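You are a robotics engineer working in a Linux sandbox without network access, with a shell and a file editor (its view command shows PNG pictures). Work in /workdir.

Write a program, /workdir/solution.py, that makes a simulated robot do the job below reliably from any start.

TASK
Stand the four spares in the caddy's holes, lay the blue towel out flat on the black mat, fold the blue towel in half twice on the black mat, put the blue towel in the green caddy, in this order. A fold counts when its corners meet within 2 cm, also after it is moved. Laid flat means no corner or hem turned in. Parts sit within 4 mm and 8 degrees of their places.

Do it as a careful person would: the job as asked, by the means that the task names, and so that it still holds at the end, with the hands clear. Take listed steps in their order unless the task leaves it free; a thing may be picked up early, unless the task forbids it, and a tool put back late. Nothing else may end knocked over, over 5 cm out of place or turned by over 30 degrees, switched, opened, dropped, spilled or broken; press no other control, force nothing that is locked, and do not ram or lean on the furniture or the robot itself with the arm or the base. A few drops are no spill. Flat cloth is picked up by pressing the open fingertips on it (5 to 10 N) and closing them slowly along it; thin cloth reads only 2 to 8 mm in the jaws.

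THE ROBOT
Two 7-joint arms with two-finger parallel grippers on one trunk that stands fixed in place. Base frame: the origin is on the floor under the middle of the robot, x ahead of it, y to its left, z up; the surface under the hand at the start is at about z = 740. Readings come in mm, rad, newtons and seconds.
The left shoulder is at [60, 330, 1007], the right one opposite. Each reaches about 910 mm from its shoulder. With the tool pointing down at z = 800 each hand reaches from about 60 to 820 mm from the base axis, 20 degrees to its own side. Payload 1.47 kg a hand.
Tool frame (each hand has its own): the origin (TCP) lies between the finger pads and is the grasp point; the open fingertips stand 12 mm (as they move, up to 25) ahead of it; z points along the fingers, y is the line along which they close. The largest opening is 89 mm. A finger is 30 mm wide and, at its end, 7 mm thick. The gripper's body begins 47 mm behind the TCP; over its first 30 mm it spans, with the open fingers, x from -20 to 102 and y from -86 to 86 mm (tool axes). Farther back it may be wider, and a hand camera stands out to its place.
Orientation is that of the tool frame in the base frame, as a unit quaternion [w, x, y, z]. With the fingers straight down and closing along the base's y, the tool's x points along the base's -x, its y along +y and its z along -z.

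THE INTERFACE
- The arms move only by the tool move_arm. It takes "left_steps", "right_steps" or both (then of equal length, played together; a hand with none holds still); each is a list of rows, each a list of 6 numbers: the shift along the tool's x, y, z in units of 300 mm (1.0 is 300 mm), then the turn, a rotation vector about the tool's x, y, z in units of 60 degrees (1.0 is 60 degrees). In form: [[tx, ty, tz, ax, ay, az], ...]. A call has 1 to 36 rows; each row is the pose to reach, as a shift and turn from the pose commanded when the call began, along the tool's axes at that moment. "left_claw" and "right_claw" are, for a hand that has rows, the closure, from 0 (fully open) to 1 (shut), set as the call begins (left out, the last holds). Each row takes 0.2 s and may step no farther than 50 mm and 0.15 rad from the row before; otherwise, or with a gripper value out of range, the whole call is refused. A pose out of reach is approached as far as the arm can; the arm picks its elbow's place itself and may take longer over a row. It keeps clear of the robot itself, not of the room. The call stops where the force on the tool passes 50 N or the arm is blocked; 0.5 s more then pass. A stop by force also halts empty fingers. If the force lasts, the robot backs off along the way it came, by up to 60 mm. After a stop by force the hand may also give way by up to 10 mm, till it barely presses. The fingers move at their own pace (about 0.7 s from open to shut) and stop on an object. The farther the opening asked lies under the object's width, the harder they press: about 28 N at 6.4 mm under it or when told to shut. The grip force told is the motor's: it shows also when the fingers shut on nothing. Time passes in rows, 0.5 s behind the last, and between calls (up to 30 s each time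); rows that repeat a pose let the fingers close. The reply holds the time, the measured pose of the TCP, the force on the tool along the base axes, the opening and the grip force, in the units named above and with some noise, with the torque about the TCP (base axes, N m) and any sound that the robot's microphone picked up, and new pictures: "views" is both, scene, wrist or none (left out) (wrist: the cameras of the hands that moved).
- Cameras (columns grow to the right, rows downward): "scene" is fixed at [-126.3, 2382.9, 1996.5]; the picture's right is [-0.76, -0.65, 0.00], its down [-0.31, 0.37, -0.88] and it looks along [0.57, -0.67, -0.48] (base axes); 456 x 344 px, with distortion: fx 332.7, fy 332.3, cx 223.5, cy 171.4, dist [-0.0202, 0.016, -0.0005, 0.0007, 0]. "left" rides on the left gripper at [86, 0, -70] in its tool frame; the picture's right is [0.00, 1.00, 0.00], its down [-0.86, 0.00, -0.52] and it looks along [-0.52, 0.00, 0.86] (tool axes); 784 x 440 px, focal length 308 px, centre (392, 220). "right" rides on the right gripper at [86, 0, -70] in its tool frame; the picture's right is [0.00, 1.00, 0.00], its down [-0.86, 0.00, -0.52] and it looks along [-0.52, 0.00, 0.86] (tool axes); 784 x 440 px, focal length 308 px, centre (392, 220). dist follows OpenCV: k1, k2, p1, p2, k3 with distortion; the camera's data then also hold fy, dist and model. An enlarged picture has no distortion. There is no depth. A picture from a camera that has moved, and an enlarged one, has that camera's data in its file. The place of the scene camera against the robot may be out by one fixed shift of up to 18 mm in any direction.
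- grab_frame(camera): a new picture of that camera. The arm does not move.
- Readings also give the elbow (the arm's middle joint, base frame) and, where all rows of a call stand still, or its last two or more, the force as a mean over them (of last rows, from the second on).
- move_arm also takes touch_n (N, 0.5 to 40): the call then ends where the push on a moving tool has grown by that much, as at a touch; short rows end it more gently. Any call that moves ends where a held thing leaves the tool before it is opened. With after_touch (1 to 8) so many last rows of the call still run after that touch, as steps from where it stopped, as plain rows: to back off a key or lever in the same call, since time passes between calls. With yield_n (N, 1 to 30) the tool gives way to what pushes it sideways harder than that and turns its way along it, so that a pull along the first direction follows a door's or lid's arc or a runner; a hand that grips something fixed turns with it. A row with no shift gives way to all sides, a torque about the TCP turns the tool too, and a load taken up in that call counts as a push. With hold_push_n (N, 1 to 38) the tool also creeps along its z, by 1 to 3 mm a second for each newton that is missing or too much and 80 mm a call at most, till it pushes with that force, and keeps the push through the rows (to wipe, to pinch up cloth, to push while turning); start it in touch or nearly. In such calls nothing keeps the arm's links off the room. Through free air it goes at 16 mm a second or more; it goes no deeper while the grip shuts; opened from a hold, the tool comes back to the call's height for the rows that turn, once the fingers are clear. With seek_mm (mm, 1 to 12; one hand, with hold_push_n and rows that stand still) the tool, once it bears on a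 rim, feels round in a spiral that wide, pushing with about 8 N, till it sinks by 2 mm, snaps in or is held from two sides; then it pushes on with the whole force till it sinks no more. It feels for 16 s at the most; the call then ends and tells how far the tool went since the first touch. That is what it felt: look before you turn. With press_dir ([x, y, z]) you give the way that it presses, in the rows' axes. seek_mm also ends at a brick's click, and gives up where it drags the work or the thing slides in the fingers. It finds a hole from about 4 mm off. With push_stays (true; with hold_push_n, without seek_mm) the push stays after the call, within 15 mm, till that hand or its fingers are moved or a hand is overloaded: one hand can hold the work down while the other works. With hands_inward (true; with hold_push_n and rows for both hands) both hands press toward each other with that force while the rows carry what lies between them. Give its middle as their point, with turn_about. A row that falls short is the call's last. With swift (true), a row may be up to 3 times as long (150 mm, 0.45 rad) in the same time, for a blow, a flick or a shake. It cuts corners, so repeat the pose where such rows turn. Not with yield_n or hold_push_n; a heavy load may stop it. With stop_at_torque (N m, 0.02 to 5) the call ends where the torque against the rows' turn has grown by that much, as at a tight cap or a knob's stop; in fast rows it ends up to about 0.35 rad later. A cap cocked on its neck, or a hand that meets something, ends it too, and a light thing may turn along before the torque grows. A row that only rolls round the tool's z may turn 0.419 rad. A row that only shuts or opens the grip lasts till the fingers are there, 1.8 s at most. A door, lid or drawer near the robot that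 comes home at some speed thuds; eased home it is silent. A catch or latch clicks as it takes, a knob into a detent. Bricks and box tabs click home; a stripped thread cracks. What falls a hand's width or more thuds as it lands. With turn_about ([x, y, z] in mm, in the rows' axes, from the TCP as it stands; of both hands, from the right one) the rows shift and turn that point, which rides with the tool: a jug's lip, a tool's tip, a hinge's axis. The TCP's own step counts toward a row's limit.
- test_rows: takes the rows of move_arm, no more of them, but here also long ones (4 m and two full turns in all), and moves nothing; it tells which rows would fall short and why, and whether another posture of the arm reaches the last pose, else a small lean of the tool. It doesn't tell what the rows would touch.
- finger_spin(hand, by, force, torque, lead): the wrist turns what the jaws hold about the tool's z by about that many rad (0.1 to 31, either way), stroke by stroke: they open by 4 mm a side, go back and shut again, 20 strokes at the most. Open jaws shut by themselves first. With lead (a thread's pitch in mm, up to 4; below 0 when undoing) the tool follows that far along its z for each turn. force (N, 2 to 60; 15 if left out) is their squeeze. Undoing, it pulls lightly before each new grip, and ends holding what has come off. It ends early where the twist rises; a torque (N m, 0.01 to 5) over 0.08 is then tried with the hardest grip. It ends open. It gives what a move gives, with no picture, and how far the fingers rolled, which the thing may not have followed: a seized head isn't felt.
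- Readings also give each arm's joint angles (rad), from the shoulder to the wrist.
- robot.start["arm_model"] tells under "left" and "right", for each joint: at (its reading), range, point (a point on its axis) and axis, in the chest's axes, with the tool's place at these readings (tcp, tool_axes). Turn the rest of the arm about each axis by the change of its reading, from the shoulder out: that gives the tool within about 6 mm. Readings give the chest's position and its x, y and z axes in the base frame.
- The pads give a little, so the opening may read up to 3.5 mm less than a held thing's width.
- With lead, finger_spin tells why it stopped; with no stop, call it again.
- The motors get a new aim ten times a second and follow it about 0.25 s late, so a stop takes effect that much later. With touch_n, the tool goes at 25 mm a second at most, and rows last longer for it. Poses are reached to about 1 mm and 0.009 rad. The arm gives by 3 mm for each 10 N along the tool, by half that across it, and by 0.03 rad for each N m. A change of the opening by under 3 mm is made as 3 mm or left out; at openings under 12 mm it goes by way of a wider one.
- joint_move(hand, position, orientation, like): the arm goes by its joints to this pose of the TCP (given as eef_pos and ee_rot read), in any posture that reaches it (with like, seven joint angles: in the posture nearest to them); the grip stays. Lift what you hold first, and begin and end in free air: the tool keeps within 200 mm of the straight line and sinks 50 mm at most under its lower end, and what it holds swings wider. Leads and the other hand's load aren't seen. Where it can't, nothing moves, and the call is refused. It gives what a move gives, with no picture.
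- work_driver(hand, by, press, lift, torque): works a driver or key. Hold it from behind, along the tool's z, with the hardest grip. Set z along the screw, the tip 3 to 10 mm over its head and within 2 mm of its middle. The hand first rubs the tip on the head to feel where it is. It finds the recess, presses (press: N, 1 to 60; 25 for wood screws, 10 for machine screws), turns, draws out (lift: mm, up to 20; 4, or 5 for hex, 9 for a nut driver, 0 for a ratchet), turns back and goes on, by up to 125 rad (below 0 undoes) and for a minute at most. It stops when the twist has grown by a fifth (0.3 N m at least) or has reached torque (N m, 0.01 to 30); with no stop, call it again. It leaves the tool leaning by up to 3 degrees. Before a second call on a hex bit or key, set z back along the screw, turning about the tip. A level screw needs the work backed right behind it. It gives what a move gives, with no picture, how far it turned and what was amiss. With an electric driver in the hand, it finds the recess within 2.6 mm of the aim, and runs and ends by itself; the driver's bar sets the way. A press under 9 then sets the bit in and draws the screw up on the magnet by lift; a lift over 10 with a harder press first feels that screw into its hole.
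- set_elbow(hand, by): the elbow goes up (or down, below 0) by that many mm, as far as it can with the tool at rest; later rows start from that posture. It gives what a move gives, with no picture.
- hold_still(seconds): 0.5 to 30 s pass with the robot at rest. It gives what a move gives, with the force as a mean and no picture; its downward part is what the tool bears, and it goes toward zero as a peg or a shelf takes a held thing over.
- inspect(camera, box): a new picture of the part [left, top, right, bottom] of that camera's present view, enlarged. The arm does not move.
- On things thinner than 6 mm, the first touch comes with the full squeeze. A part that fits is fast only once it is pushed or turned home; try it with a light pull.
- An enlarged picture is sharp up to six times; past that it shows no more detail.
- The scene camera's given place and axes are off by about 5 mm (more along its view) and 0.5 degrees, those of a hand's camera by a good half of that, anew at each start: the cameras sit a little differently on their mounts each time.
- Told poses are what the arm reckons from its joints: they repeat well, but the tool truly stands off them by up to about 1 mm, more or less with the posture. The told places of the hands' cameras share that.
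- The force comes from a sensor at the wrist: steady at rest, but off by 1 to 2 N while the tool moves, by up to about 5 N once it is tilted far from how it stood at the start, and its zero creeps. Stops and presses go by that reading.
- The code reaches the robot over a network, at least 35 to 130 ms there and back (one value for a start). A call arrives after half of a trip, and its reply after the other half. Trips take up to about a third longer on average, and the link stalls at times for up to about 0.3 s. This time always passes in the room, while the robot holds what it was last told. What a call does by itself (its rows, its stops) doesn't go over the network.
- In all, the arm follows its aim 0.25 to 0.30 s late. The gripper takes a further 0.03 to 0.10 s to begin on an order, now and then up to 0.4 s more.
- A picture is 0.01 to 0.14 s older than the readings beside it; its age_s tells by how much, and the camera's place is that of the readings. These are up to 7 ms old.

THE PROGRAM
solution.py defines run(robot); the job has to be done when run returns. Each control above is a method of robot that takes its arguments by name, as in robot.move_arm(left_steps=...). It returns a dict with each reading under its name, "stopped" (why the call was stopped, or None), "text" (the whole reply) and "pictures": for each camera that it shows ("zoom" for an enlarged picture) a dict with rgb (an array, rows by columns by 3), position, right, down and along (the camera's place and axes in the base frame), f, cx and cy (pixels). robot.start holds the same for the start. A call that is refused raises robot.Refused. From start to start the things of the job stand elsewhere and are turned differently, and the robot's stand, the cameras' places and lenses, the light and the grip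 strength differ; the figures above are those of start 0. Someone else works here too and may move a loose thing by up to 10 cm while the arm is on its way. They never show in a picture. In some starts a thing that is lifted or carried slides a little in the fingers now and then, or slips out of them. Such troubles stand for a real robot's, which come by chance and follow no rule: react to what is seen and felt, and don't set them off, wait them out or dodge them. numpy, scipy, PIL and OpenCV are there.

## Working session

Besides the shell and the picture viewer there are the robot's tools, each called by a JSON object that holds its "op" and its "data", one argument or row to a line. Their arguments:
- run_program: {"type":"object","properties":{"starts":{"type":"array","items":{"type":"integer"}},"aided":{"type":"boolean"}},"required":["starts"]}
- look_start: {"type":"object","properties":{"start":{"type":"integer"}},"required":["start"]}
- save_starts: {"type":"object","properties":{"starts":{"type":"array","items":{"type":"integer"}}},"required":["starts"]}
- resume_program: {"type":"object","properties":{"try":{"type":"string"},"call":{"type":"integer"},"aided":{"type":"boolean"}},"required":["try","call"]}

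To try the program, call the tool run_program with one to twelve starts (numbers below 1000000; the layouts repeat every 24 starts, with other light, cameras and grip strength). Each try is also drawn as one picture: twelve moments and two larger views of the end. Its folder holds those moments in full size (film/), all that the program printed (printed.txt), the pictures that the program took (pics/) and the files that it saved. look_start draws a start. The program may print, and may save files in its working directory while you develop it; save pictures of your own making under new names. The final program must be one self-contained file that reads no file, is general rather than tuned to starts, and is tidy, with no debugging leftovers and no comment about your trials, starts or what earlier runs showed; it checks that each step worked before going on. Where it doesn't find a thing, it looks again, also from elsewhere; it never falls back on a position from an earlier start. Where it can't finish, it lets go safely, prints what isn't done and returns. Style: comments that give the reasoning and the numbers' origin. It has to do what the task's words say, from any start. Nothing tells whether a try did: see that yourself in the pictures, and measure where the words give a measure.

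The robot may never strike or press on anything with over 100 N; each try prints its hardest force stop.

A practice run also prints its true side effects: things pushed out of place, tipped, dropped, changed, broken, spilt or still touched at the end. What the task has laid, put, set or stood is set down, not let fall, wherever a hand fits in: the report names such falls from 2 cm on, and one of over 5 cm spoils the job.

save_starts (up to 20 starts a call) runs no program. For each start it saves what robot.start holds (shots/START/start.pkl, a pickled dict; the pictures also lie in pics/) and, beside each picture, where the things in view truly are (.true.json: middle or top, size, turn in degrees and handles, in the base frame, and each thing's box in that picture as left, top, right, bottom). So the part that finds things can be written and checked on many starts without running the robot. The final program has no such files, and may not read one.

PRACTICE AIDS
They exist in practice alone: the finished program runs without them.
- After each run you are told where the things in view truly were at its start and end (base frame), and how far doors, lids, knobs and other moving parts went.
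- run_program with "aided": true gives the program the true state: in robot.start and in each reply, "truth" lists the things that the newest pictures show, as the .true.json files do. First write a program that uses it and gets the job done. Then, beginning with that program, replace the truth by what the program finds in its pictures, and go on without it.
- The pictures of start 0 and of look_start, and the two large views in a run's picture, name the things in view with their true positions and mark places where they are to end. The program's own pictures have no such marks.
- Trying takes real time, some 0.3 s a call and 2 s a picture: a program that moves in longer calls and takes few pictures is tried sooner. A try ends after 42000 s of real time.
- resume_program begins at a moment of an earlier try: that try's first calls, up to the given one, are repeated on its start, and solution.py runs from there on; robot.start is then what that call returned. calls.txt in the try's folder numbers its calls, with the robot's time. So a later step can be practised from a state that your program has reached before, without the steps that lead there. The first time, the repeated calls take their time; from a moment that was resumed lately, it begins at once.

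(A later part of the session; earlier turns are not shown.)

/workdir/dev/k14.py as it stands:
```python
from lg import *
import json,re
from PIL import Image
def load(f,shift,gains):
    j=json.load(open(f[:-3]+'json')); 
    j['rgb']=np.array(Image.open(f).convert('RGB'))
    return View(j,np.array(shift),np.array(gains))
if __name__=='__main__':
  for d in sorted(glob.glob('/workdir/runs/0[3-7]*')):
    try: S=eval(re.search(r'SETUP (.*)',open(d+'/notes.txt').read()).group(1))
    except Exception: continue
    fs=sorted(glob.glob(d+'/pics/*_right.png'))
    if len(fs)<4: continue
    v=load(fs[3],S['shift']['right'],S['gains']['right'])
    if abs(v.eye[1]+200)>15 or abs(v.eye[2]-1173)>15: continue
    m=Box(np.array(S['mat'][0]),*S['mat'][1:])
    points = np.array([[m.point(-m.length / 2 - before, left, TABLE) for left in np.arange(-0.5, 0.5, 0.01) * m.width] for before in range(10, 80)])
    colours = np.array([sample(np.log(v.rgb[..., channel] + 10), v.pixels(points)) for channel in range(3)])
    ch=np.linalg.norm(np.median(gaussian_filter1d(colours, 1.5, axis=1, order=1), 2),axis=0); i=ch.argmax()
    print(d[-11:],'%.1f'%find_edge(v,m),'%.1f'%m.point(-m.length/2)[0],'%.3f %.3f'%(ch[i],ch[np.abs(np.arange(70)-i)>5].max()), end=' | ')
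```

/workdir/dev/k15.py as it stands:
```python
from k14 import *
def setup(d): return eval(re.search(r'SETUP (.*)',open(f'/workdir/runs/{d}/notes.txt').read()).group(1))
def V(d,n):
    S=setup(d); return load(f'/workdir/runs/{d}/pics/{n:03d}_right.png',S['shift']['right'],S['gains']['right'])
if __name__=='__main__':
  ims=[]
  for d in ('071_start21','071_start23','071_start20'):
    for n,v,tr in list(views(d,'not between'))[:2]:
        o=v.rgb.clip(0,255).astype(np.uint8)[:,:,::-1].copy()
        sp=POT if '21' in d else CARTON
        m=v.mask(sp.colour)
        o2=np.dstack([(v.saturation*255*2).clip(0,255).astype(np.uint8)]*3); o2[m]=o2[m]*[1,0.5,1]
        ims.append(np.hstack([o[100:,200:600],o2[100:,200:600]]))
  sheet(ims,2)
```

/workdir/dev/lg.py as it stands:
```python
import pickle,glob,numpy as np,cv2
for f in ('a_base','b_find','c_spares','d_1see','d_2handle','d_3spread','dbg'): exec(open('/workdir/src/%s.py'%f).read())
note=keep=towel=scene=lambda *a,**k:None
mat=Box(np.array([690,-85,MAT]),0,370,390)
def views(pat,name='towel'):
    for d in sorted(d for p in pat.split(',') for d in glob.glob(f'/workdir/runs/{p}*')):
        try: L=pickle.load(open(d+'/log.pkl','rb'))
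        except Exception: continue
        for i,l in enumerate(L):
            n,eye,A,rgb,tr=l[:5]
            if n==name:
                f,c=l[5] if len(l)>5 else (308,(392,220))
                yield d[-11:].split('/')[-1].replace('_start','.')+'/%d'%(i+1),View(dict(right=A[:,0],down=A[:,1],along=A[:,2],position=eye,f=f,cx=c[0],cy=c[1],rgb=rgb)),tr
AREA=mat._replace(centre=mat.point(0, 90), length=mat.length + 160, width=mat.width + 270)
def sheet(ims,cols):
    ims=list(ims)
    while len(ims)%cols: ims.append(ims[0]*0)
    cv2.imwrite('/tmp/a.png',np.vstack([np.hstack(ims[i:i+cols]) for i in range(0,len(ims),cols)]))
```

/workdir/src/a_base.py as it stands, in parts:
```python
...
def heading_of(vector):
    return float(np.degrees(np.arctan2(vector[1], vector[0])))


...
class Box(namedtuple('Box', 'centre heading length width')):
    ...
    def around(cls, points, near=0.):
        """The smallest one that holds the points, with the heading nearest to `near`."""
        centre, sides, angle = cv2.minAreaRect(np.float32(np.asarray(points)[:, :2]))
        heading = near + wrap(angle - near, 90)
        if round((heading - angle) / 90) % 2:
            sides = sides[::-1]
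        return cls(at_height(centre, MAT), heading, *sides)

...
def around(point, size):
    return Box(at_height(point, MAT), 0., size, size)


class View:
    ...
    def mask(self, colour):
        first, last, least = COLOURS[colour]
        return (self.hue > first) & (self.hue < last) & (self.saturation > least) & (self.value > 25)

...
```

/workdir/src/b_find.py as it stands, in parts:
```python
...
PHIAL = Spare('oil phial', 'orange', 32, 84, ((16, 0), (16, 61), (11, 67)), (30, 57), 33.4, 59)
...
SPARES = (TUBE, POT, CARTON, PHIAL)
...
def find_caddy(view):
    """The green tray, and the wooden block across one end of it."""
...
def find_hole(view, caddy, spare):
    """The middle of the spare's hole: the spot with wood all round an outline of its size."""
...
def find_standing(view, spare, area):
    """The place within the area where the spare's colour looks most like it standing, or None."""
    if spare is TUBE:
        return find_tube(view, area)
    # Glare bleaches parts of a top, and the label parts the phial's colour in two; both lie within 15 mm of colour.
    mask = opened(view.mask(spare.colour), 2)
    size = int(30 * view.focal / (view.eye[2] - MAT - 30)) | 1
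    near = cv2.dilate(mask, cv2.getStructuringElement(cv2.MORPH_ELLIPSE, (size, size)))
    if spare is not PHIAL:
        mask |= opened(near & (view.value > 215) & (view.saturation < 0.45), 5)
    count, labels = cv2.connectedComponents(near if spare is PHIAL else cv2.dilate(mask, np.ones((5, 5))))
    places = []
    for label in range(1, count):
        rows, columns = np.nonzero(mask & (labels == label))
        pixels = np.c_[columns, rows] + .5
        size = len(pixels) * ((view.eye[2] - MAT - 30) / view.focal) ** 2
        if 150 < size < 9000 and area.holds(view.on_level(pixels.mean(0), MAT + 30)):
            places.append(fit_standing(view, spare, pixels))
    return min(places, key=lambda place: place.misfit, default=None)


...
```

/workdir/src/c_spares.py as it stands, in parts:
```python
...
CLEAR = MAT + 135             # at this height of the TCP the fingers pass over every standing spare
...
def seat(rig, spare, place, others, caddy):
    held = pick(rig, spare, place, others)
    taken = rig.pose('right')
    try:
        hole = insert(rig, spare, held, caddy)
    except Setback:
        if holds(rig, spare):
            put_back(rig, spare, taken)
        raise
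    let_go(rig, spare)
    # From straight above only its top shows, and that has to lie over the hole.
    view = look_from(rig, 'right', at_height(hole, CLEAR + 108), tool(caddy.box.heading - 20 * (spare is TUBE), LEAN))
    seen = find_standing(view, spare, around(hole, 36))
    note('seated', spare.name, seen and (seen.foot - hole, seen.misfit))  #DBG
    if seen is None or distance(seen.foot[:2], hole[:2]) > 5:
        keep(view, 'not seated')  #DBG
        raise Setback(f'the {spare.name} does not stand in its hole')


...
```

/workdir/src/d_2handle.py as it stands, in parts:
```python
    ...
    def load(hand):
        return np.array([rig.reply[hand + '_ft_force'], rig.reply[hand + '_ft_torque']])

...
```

```bash
cd /workdir/runs; grep -h "between" 089_*/notes.txt | sed -e 's/array//; s/\(\.[0-9]\)[0-9]*/\1/g' | awk '{$1="";$2="";$3="";print}' | sort | paste - - - | cut -c1-200; grep "carton" 089_*/notes.txt | grep "first touch" | cut -c1-100; grep -h -A1 "first touch plug" 089_*/notes.txt | grep seek | cut -c1-80;  grep -h "ELBOW\|POSTURE\|SHORT\|REFUSED" 089_*/notes.txt | cut -c1-200; cd ../dev; cat > k21.py <<'E'
from lg import *
ims=[]
for n,v,tr in list(views('089_start15','not between'))[:2]:
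    o=v.rgb.clip(0,255).astype(np.uint8)[:,:,::-1].copy(); m=o.copy(); m[v.mask('orange')]=255,0,255
    ims+=[o[100:,200:600],m[100:,200:600]]
sheet(ims,4)
E
python3 k21.py
```

```text
   grease pot (([ 0.4, -0.1, 0. ]), 0.2)	   grease pot (([-0. , 0.2, 0. ]), 0.1)	   grease pot (([-0.2, -0. , 0. ]), 0.1)
   grease pot (([-0.2, 0.2, 0. ]), 0.1)	   grease pot (([-0.3, 0.2, 0. ]), 0.3)	   grease pot (([-0.7, -0. , 0. ]), 0.3)
   grease pot (([0.3, 1.5, 0. ]), 0.2)	   grease pot (([0.4, 0.2, 0. ]), 0.1)	   grease pot (([0.4, 0.5, 0. ]), 0.2)
   grease pot (([0.4, 0.7, 0. ]), 0.2)	   grease pot (([0.5, 0.2, 0. ]), 0.2)	   grease pot (([0.7, 0.7, 0. ]), 0.2)
   oil phial (([ 2.6, 19.2, 0. ]), 8.5)	   oil phial (([ 3. , 18.8, 0. ]), 8.4)	   oil phial (([-0.1, -0.4, 0. ]), 1.6)
   oil phial (([-0.1, 0.1, 0. ]), 1.9)	   oil phial (([-0.2, 0.5, 0. ]), 1.9)	   oil phial (([-0.2, 0.7, 0. ]), 1.5)
   oil phial (([-0.3, 0.2, 0. ]), 1.7)	   oil phial (([-0.3, 0.7, 0. ]), 1.6)	   oil phial (([-0.5, -0.2, 0. ]), 1.7)
   oil phial (([-0.7, 0.1, 0. ]), 1.7)	   oil phial (([-0.7, 0.4, 0. ]), 1.7)	   oil phial (([-0.8, 0.3, 0. ]), 1.7)
   oil phial (([-0.9, 0.1, 0. ]), 1.7)	   oil phial (([-19.8, -11.9, -16. ]), 6.2)	   oil phial (([0. , 0.2, 0. ]), 1.9)
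   oil phial (([11.6, 2.8, 0. ]), 5.0)	   oil phial is not between the fingers	   plug carton (([-0. , 0.3, 0. ]), 0.7)
   plug carton (([-0.1, -0.5, 0. ]), 0.4)	   plug carton (([-0.1, 0.2, 0. ]), 0.4)	   plug carton (([-0.1, 0.2, 0. ]), 0.6)
   plug carton (([-0.3, -1. , 0. ]), 1.1)	   plug carton (([-0.3, 0.6, 0. ]), 0.4)	   plug carton (([-0.4, 0.4, 0. ]), 0.3)
   plug carton (([-0.5, -0.6, 0. ]), 0.4)	   plug carton (([-0.6, -0.1, 0. ]), 0.5)	   plug carton (([-0.6, -0.8, 0. ]), 0.5)
   plug carton (([-0.8, 0.6, 0. ]), 0.5)	   plug carton (([-1.1, -0. , 0. ]), 0.5)	   plug carton (([-1.1, -0.2, 0. ]), 0.4)
   plug carton (([0.3, 0.6, 0. ]), 0.7)	   the oil phial is not between the fingers	   the oil phial is not between the fingers
   the oil phial is not between the fingers	   tube spanner (([ 0.5, -0. , 0. ]), 0.0)	   tube spanner (([-0. , 0.7, 0. ]), 0.0)
   tube spanner (([-0., 0., 0.]), 0.0)	   tube spanner (([-0.1, -0. , 0. ]), 0.0)	   tube spanner (([-0.2, -0.7, 0. ]), 0.0)
   tube spanner (([-0.3, -0.4, 0. ]), 0.0)	   tube spanner (([-0.6, 0.5, 0. ]), 0.0)	   tube spanner (([0.1, 0.4, 0. ]), 0.0)
   tube spanner (([0.2, 0.3, 0. ]), 0.0)	   tube spanner (([0.3, 0.5, 0. ]), 0.0)	   tube spanner (([0.7, 0.2, 0. ]), 0.0)
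   tube spanner (([0.7, 0.4, 0. ]), 0.0)		
089_start0/notes.txt:114 #77 first touch plug carton [ -0.    0.7 -27.8] 24.1
089_start1/notes.txt:251 #161 first touch plug carton [ 0.6  0.9 -2.1] 23.5
089_start1/notes.txt:303 #186 first touch plug carton [ 0.4 -0.4 -2. ] 23.5
089_start15/notes.txt:113 #79 first touch plug carton [ -0.4   1.  -27.9] 24.1
089_start2/notes.txt:262 #170 first touch plug carton [  0.7   0.7 -28.1] 24.0
089_start21/notes.txt:115 #77 first touch plug carton [  0.5   0.7 -28.2] 23.9
089_start23/notes.txt:261 #178 first touch plug carton [ 0.4  0.8 -2.7] 24.0
089_start4/notes.txt:241 #154 first touch plug carton [  0.   -0.  -28.2] 24.2
089_start6/notes.txt:111 #76 first touch plug carton [ 0.4 -0.2 -2.4] 23.9
089_start6/notes.txt:165 #101 first touch plug carton [  0.2   0.4 -28.2] 23.9
268 #162 seek [ 4.1 -0.4 -9.2] 
316 #187 seek [  1.3  -0.2 -31. ]  it sank and bears again, or is held from two 
266 #179 seek [  0.2   0.9 -28.6]  it sank and bears again, or is held from two 
129 #77 seek [  0.2  -0.8 -10.1] 
4 #1 ELBOW -421.1 [ 399.7 -232.8 1052.6]
4 #1 ELBOW -423.1 [ 383.9 -257.8 1084.5]
4 #1 ELBOW -392.9 [ 488.8 -292.6  985.7]
4 #1 ELBOW -424.0 [ 390.7 -248.5 1066. ]
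4 #1 ELBOW -415.9 [ 419.1 -195.  1014.6]
```

View /tmp/a.png

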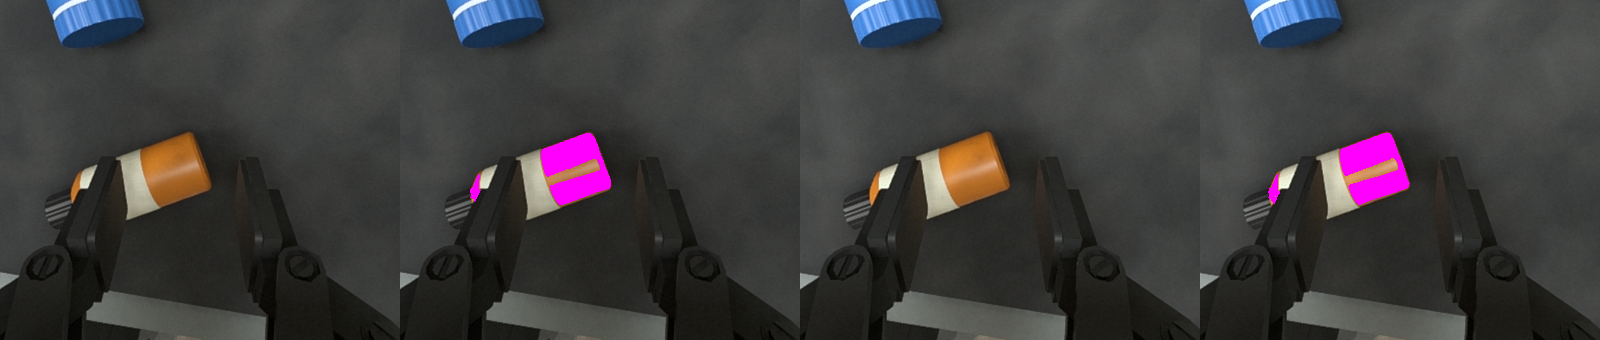

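```bash
cd /workdir/src; sed -i 's/size = int(30 \* view.focal/size = int(36 * view.focal/; s/both lie within 15 mm of colour/both lie within 18 mm of colour/' b_find.py; cd ../runs; for f in 089_*/notes.txt; do grep "carton" $f | grep -B2 "first touch" | grep -v "^--" | sed -e 's/array//; s/\(\.[0-9]\)[0-9]*/\1/g' | cut -d' ' -f3- | tr '\n' ' ' | sed 's/plug carton//g' | cut -c1-330; echo; done; cd ../dev; cat > k22.py <<'E'
from k15 import *
R=[];S=[]
for d in sorted(glob.glob('/workdir/runs/089*')+glob.glob('/workdir/runs/088*')+glob.glob('/workdir/runs/071*')):
    d=d.split('/')[-1]
    for f in sorted(glob.glob(f'/workdir/runs/{d}/pics/*_right.json'))[3:70]:
        j=json.load(open(f)); z=j['position'][2]
        if abs(z-(CLEAR+104))>9: continue
        v=V(d,int(f.split('/')[-1].split('_')[0]))
        p=find_standing(v,PHIAL,around(v.eye,60))
        if p and v.eye[1]>-330: R.append(round(p.misfit,1))
        elif p: S.append((round(p.misfit,1),(p.foot-[795,-391,0])[:2].round(1).tolist()))
print(sorted(R)); print(S)
E
python3 k22.py
```

```text
place  [ 726.4 -105.7  743. ] 7.0 False 0.8 [727.0, -104.0, 780.0] between  (([0.3, 0.6, 0. ]), 0.7) first touch  [ -0.    0.7 -27.8] 24.1 

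place  [ 569.7 -156.3  743. ] 19.0 False 1.0 [570.0, -155.0, 780.0] between  (([-0.6, -0.1,  0. ]), 0.5) first touch  [ 0.6  0.9 -2.1] 23.5 place  [ 568.2 -157.9  743. ] 22.9 False 1.1 [568.0, -157.0, 780.0] between  (([-0.5, -0.6,  0. ]), 0.4) first touch  [ 0.4 -0.4 -2. ] 23.5 

place  [ 725.1 -142.9  743. ] 84.9 False 0.9 [726.0, -142.0, 780.0] between  (([-0.1,  0.2,  0. ]), 0.4) first touch  [ -0.4   1.  -27.9] 24.1 

place  [ 570.7 -154.3  743. ] 18.3 False 0.7 [571.0, -154.0, 780.0] between  (([-1.1, -0.2,  0. ]), 0.4) first touch  [  0.7   0.7 -28.1] 24.0 

place  [ 638.4 -206.5  743. ] 83.3 False 0.5 [639.0, -207.0, 780.0] between  (([-0.8,  0.6,  0. ]), 0.5) first touch  [  0.5   0.7 -28.2] 23.9 

place  [ 569.5 -153.9  743. ] 18.6 False 0.8 [571.0, -153.0, 780.0] between  (([-0.1, -0.5,  0. ]), 0.4) first touch  [ 0.4  0.8 -2.7] 24.0 

place  [ 570.7 -157.5  743. ] 17.0 False 0.9 [571.0, -156.0, 780.0] between  (([-1.1, -0. ,  0. ]), 0.5) first touch  [  0.   -0.  -28.2] 24.2 

place  [ 670.  -230.1  743. ] 20.9 False 0.7 [671.0, -229.0, 780.0] between  (([-0.1,  0.2,  0. ]), 0.6) first touch  [ 0.4 -0.2 -2.4] 23.9 place  [ 665.7 -234.1  743. ] 22.4 False 0.7 [667.0, -233.0, 780.0] between  (([-0. ,  0.3,  0. ]), 0.7) first touch  [  0.2   0.4 -28.2] 23.9 

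[0.2, 0.2, 0.2, 0.2, 0.2, 0.2, 0.2, 0.3, 0.3, 0.3, 0.3, 0.3, 0.3, 0.3, 0.3, 0.4, 0.4, 0.4, 0.4, 0.4, 0.4, 0.4, 0.5, 0.5, 0.5, 0.5, 0.5, 0.5, 0.5, 0.5, 0.5, 0.6, 0.6, 12.4, 12.4, 12.7, 12.8, 13.0, 13.0, 13.1, 13.1, 13.2, 13.2, 13.3, 13.4, 13.6, 13.7, 13.7, 14.1, 14.2, 14.9, 14.9, 16.0]
[(0.5, [-1.5, -2.2]), (0.6, [0.3, -1.0]), (0.7, [-2.0, -3.1]), (4.8, [-0.4, -0.4]), (5.3, [-0.0, -2.0]), (0.6, [0.4, -0.5]), (0.5, [0.1, -0.4]), (0.6, [-2.8, -1.6]), (5.2, [-2.0, -2.3]), (4.7, [-0.6, -4.3]), (0.5, [-1.1, -0.1]), (0.4, [-1.0, 0.2]), (5.3, [-1.0, -2.7]), (0.5, [-0.5, -1.1]), (0.7, [-0.3, -0.9]), (0.6, [0.2, -0.7]), (4.6, [-0.9, -3.7]), (0.5, [-0.8, -1.2]), (0.5, [-0.7, -2.1]), (5.2, [-1.0, -1.5])]
```

```bash
cd /workdir/dev; cat > k23.py <<'E'
from k15 import *
for d in sorted(glob.glob('/workdir/runs/071*')):
    d=d.split('/')[-1]
    fs=sorted(glob.glob(f'/workdir/runs/{d}/pics/*_right.json'))[4:8]
    ns=[int(f.split('/')[-1].split('_')[0]) for f in fs]
    c=find_caddy(V(d,ns[0])); v=V(d,ns[1])
    H=[find_hole(v,c,s) for s in SPARES]
    print(d,'%.2f'%c.box.heading,'%.1f %.1f'%(c.box.length,c.box.width),'%.2f'%(heading_of(H[1]-H[0])-90),[h[:2].round(1).tolist() for h in H])
E
python3 k23.py
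```

```text
071_start0 -0.23 301.9 195.0 -0.21 [[793.7, -474.2], [794.1, -342.3], [793.8, -434.8], [793.9, -391.9]]
071_start1 -0.24 302.8 195.7 0.02 [[794.9, -474.0], [794.9, -341.4], [794.9, -434.2], [794.9, -391.3]]
071_start15 0.03 301.8 195.5 -0.06 [[794.4, -474.8], [794.6, -342.1], [794.5, -434.7], [794.5, -391.9]]
071_start17 0.31 301.6 194.8 0.14 [[794.8, -472.4], [794.5, -340.0], [794.6, -432.6], [794.6, -389.9]]
071_start2 -0.23 304.1 195.5 0.01 [[795.2, -473.7], [795.2, -341.3], [795.2, -434.3], [795.2, -391.2]]
071_start20 -0.14 302.6 194.5 -0.15 [[795.3, -473.5], [795.6, -340.7], [795.4, -433.8], [795.4, -390.8]]
071_start21 0.24 302.7 196.9 0.19 [[796.0, -472.9], [795.6, -340.5], [796.0, -433.4], [795.6, -390.3]]
071_start23 -0.17 302.1 194.1 -0.17 [[793.6, -473.0], [794.0, -341.1], [793.8, -433.6], [793.9, -390.9]]
071_start3 -0.00 302.6 195.8 -0.68 [[793.5, -474.5], [795.0, -342.4], [793.6, -434.9], [793.9, -392.4]]
071_start4 -0.44 303.4 197.4 -0.48 [[794.0, -476.2], [795.1, -343.3], [794.4, -436.3], [794.7, -393.3]]
071_start5 0.30 301.8 194.0 0.30 [[794.5, -471.9], [793.8, -340.0], [794.3, -432.4], [794.0, -389.7]]
071_start6 0.24 301.3 194.8 -0.25 [[792.7, -472.6], [793.3, -341.1], [793.0, -433.2], [793.0, -390.4]]
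```

```bash
cd /workdir/src; sed -i 's/distance(seen.foot\[:2\], hole\[:2\]) > 5/distance(seen.foot[:2], hole[:2]) > 7/' c_spares.py; cd ../runs; for s in 0 1 2 3 4 5 6 15 17 20 21 23; do echo "$s: $(grep -h '^[0-9]* \[' 071_start$s/printed.txt | cut -c1-220)"; done; cat ../dev/tc.py; sed -n '/SPARES DONE/,$p' 071_start3/notes.txt | grep -v "level\|TOWEL\|pinch" | cut -c1-130 | head -60
```

```text
0: 869 [23, 31, 56, 95, 103, 88, 104, 28, 26, 33, 30, 30, 29, 72, 103] ['fold1 12/8', 'fold2 25/25', 'fold1 13/8', 'fold2 14/13', 'in 17/14'] ['put in the caddy']
1: 515 [24, 25, 52, 45, 47, 75, 104] ['fold1 7/6', 'fold2 15/14', 'in 18/17'] ['put in the caddy']
2: 511 [24, 29, 70, 105] ['fold1 12/9', 'fold2 17/13', 'in 22/21'] ['put in the caddy']
3: 1509 [23, 31, 42, 67, 81, 95, 92, 82, 81, 84, 83, 84, 83, 84, 84, 84, 84, 83, 83, 81, 84, 85, 84, 82, 85, 85, 83, 101, 95, 86] None []
4: 2472 [24, 44, 60, 69, 75, 79, 78, 80, 81, 81, 80, 81, 79, 56, 68, 80, 105, 93, 106, 40, 31, 34, 54, 92, 93, 92, 91, 89, 91, 88, 59, 80, 105, 85, 104, 92, 84, 81, 102, 89, 105, 86, 87, 57, 82, 80, 104, 87, 86] ['fold1 15/
5: 1491 [24, 33, 52, 57, 78, 55, 91, 91, 101, 88, 85, 84, 54, 82, 82, 56, 81, 103, 86, 82, 48, 69, 54, 86, 57, 83, 83, 57, 75, 102] None []
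6: 981 [23, 40, 49, 73, 32, 47, 57, 99, 103, 91, 104, 50, 97, 91, 104] ['fold1 7/6', 'fold1 39/15', 'fold2 42/23', 'in 34/25'] ['put in the caddy']
15: 533 [23, 27, 28, 28, 28, 28, 27, 27, 28, 28, 28, 28, 28, 28, 28, 28, 28, 28, 28, 28, 28, 28, 27, 28, 28, 28, 27, 28, 28, 27] None []
17: 1228 [24, 25, 33, 67, 41, 72, 73, 77, 75, 73, 76, 84, 77, 72, 75, 77, 75, 71, 74, 76, 80, 81, 80, 68, 71, 69] None []
20: 1570 [24, 26, 47, 78, 83, 79, 84, 92, 84, 82, 93, 82, 87, 86, 86, 92, 105, 94, 105, 91, 105, 93, 106, 94, 105] ['fold1 28/28', 'fold2 27/27', 'in 25/25'] ['put in the caddy']
21: 666 [24, 32, 51, 42, 32, 25, 38, 46, 77, 103] ['fold1 10/10', 'fold2 16/15', 'in 20/20'] ['put in the caddy']
23: 494 [24, 31, 56, 45, 69, 105] ['fold1 8/5', 'fold2 21/21', 'in 22/22'] ['put in the caddy']
import sys,glob,cv2,pickle,numpy as np,re
# tc.py RUNGLOB name-regex cols size [slice]: kept pictures, one row per run, cropped round the blue
ds=sorted((d for g in sys.argv[1].split(',') for d in glob.glob(f'/workdir/runs/{g}*')),key=lambda d:(d.split('_')[0],int(d.split('start')[-1]))); cols=int(sys.argv[3]); W=int(sys.argv[4]); H=W*3//4; ims=[]
for d in ds:
    try: names=[l[0] for l in pickle.load(open(d+'/log.pkl','rb'))]
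    except Exception: continue
    ps=[(d+'/top%03d.png'%(i+1),n,i+1) for i,n in enumerate(names) if re.search(sys.argv[2],n)]
    if len(sys.argv)>5: ps=eval('ps[%s]'%sys.argv[5])
    for p,n,i in ps:
        im=cv2.imread(p)
        if im.shape[:2]==(440,784) and n in('towel','flat','folded'): im=im[0:300,190:590]
        k=min(W/im.shape[1],H/im.shape[0]); im=cv2.resize(im,None,fx=k,fy=k,interpolation=cv2.INTER_AREA)
        o=np.zeros((H,W,3),np.uint8); o[:min(H,im.shape[0]),:min(W,im.shape[1])]=im[:H,:W]
        cv2.putText(o,'%s/%d %s'%(d.split('start')[-1],i,n),(5,H-6),0,0.5,(0,255,255)); ims.append(o)
    while len(ims)%cols and len(ps)>1: ims.append(np.zeros((H,W,3),np.uint8))
while len(ims)%cols: ims.append(ims[0]*0)
cv2.imwrite('/tmp/a.png',np.vstack([np.hstack(ims[i:i+cols]) for i in range(0,len(ims),cols)])); print(len(ims))
180 #118 SPARES DONE []
183 #120 POSTURE right [ 532.3  -60.  1068.7] [0.61, -0.1, 0.0, 2.04, -0.43, 0.8, 0.85] [0.48, -0.11, 0.13, 2.04, -0.41, 0.79, 0.8
184 #122 area 23.8 23.0 [(55, 31), (190, 0), (114, 1), (104, 11), (101, 11)] real 179.3
222 #138 area 31.7 31.0 [(95, 2), (89, 10), (110, 7)] real 298.1
247 #147 span 303.0 [3.2, 3.2]
252 #150 span 303.8 [3.2, 3.2]
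252 #150 draw on
271 #158 area 42.0 41.0 [(47, 1), (74, 10), (56, 4)] real 522.5
294 #168 span 270.6 [2.8, 3.2]
299 #171 span 272.1 [2.8, 3.2]
299 #171 draw on
317 #179 area 67.7 65.0 [(2, 0), (91, 3), (92, 1), (71, 6)] real 718.8
338 #187 span 299.9 [2.3, 3.9]
344 #190 span 300.2 [2.3, 3.9]
344 #190 draw on
360 #198 area 82.0 78.0 [(90, 0), (92, 1), (98, 1), (83, 0)] real 883.3
382 #207 span 313.5 [2.3, 5.5]
387 #210 span 319.3 [2.3, 5.3]
387 #210 lay flat
422 #227 area 95.8 92.0 [(90, 3), (88, 4), (98, 2), (84, 18)] real 1079.8
446 #236 span 304.2 [2.3, 3.2]
451 #239 span 304.0 [2.3, 3.2]
451 #239 draw on
467 #247 area 92.6 89.0 [(80, 4), (92, 2), (92, 2), (80, 15)] real 1233.4
489 #256 span 296.8 [2.3, 3.2]
494 #259 span 302.2 [2.3, 3.2]
494 #259 draw on
510 #267 area 82.7 80.0 [(92, 0), (87, 4), (88, 11), (81, 2)] real 1378.1
530 #275 span 293.5 [2.3, 3.2]
537 #278 span 293.6 [2.3, 3.2]
537 #278 draw on
556 #286 area 81.5 78.0 [(84, 0), (89, 4), (90, 5), (100, 1)] real 1534.9
577 #294 span 297.7 [2.3, 3.9]
582 #297 span 299.3 [2.3, 3.9]
582 #297 draw on
598 #305 area 84.6 81.0 [(95, 0), (90, 2), (90, 9), (80, 0)] real 1670.0
620 #314 span 296.0 [2.3, 3.7]
625 #317 span 295.6 [2.3, 3.7]
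625 #317 draw on
641 #325 area 83.8 80.0 [(85, 0), (90, 2), (91, 4), (86, 13)] real 1815.2
665 #336 span 298.0 [2.8, 3.9]
670 #339 span 298.5 [2.8, 3.9]
670 #339 draw on
686 #347 area 84.9 81.0 [(91, 0), (87, 4), (92, 8), (60, 7)] real 1971.1
708 #356 span 289.9 [2.3, 3.9]
713 #359 span 289.5 [2.3, 3.9]
713 #359 draw on
730 #367 area 83.4 79.0 [(87, 0), (89, 4), (92, 3), (76, 7)] real 2122.8
751 #375 span 292.8 [2.8, 3.9]
757 #378 span 293.4 [2.8, 3.9]
757 #378 draw on
775 #386 area 84.4 82.0 [(89, 1), (90, 3), (97, 7), (61, 5)] real 2269.4
797 #396 span 297.5 [2.8, 3.9]
803 #399 span 297.5 [2.8, 3.7]
803 #399 draw on
820 #407 area 84.8 81.0 [(85, 1), (90, 4), (89, 5), (94, 11)] real 2442.1
841 #415 span 292.6 [2.8, 3.2]
846 #418 span 293.0 [2.8, 3.2]
846 #418 draw on
862 #426 area 84.5 79.0 [(87, 0), (88, 3), (94, 8), (90, 1)] real 2575.7
```

```bash
cd /workdir/dev; python3 tc.py 071_start3 '^towel' 5 380 '0:20'
```

```text
20
```

View /tmp/a.png

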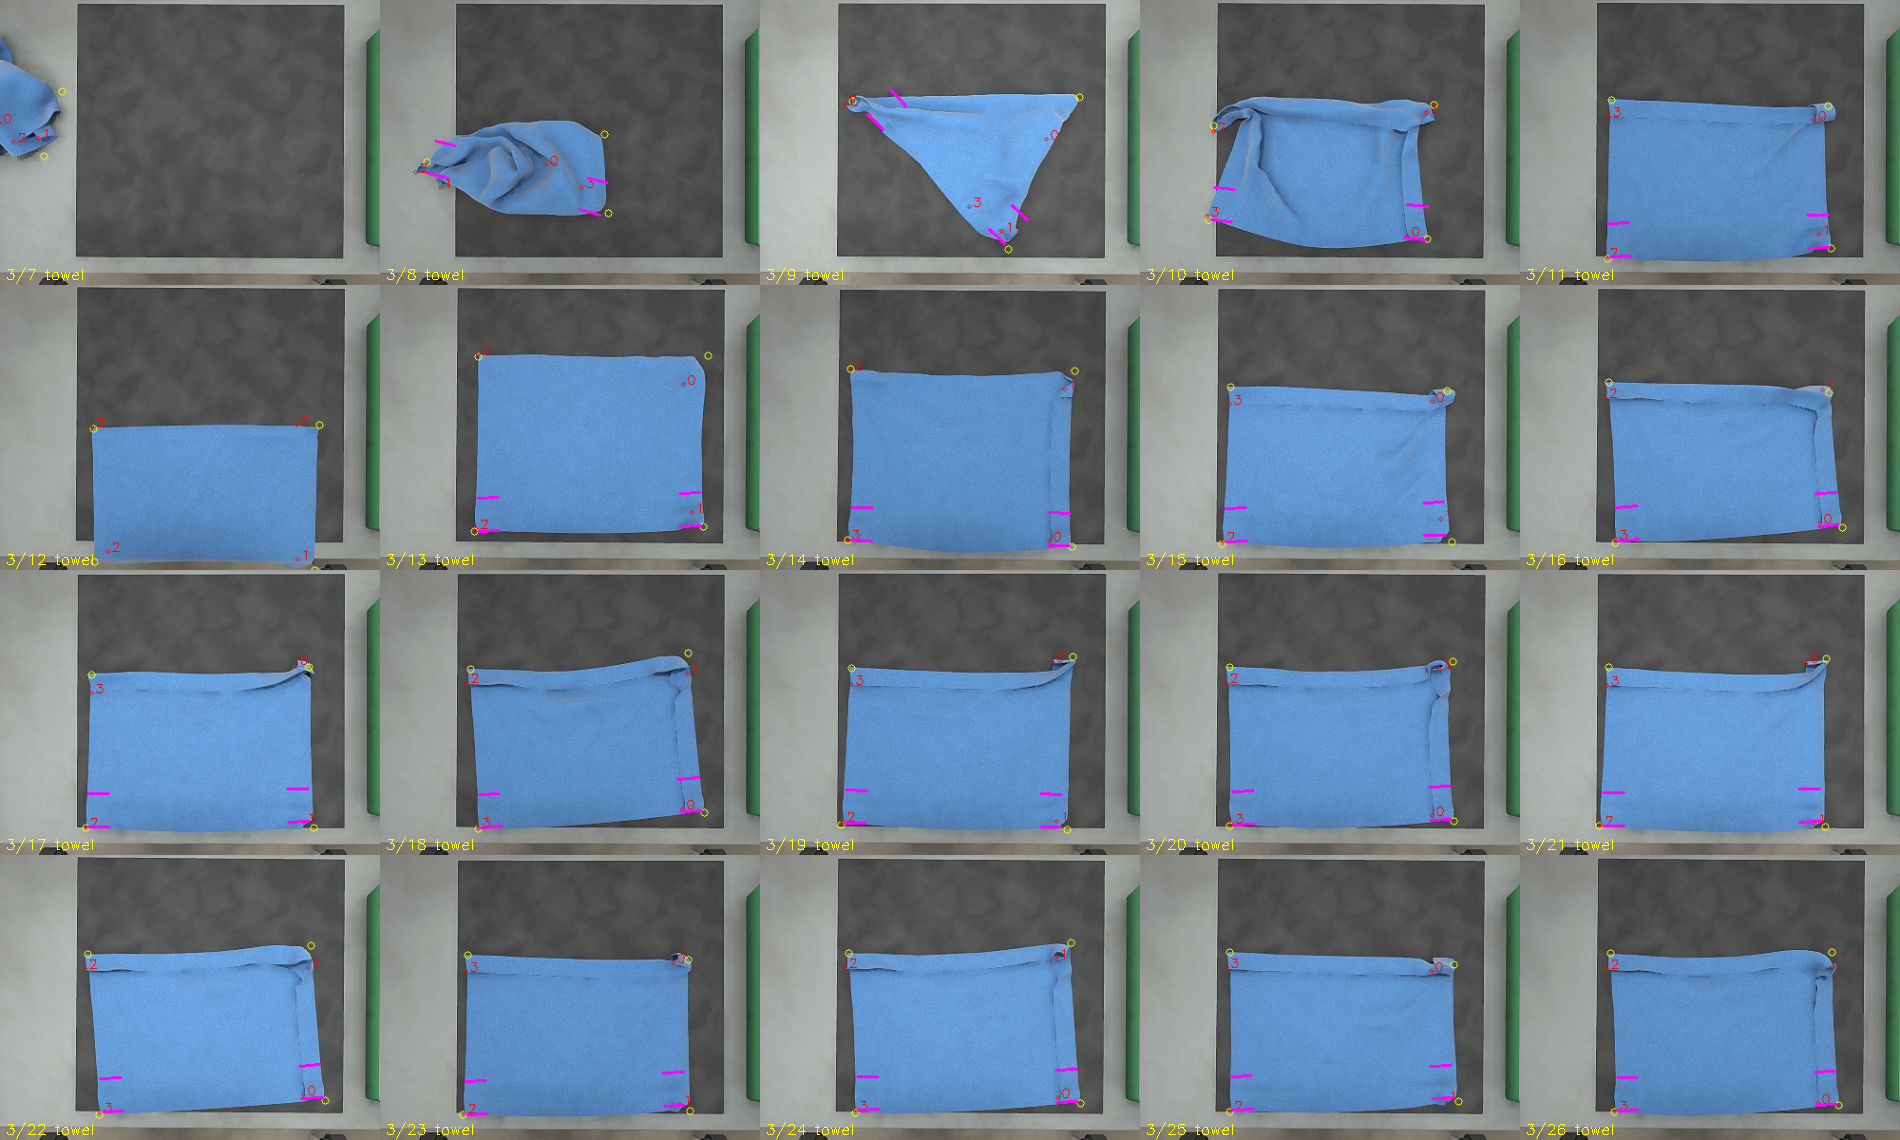

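```bash
cd /workdir/dev; python3 tc.py 071_start17 '^towel' 6 320 '0:24'; cp /tmp/a.png /tmp/b.png; python3 tc.py 071_start20 '^towel' 6 320 '0:30'
```

```text
24
30
```

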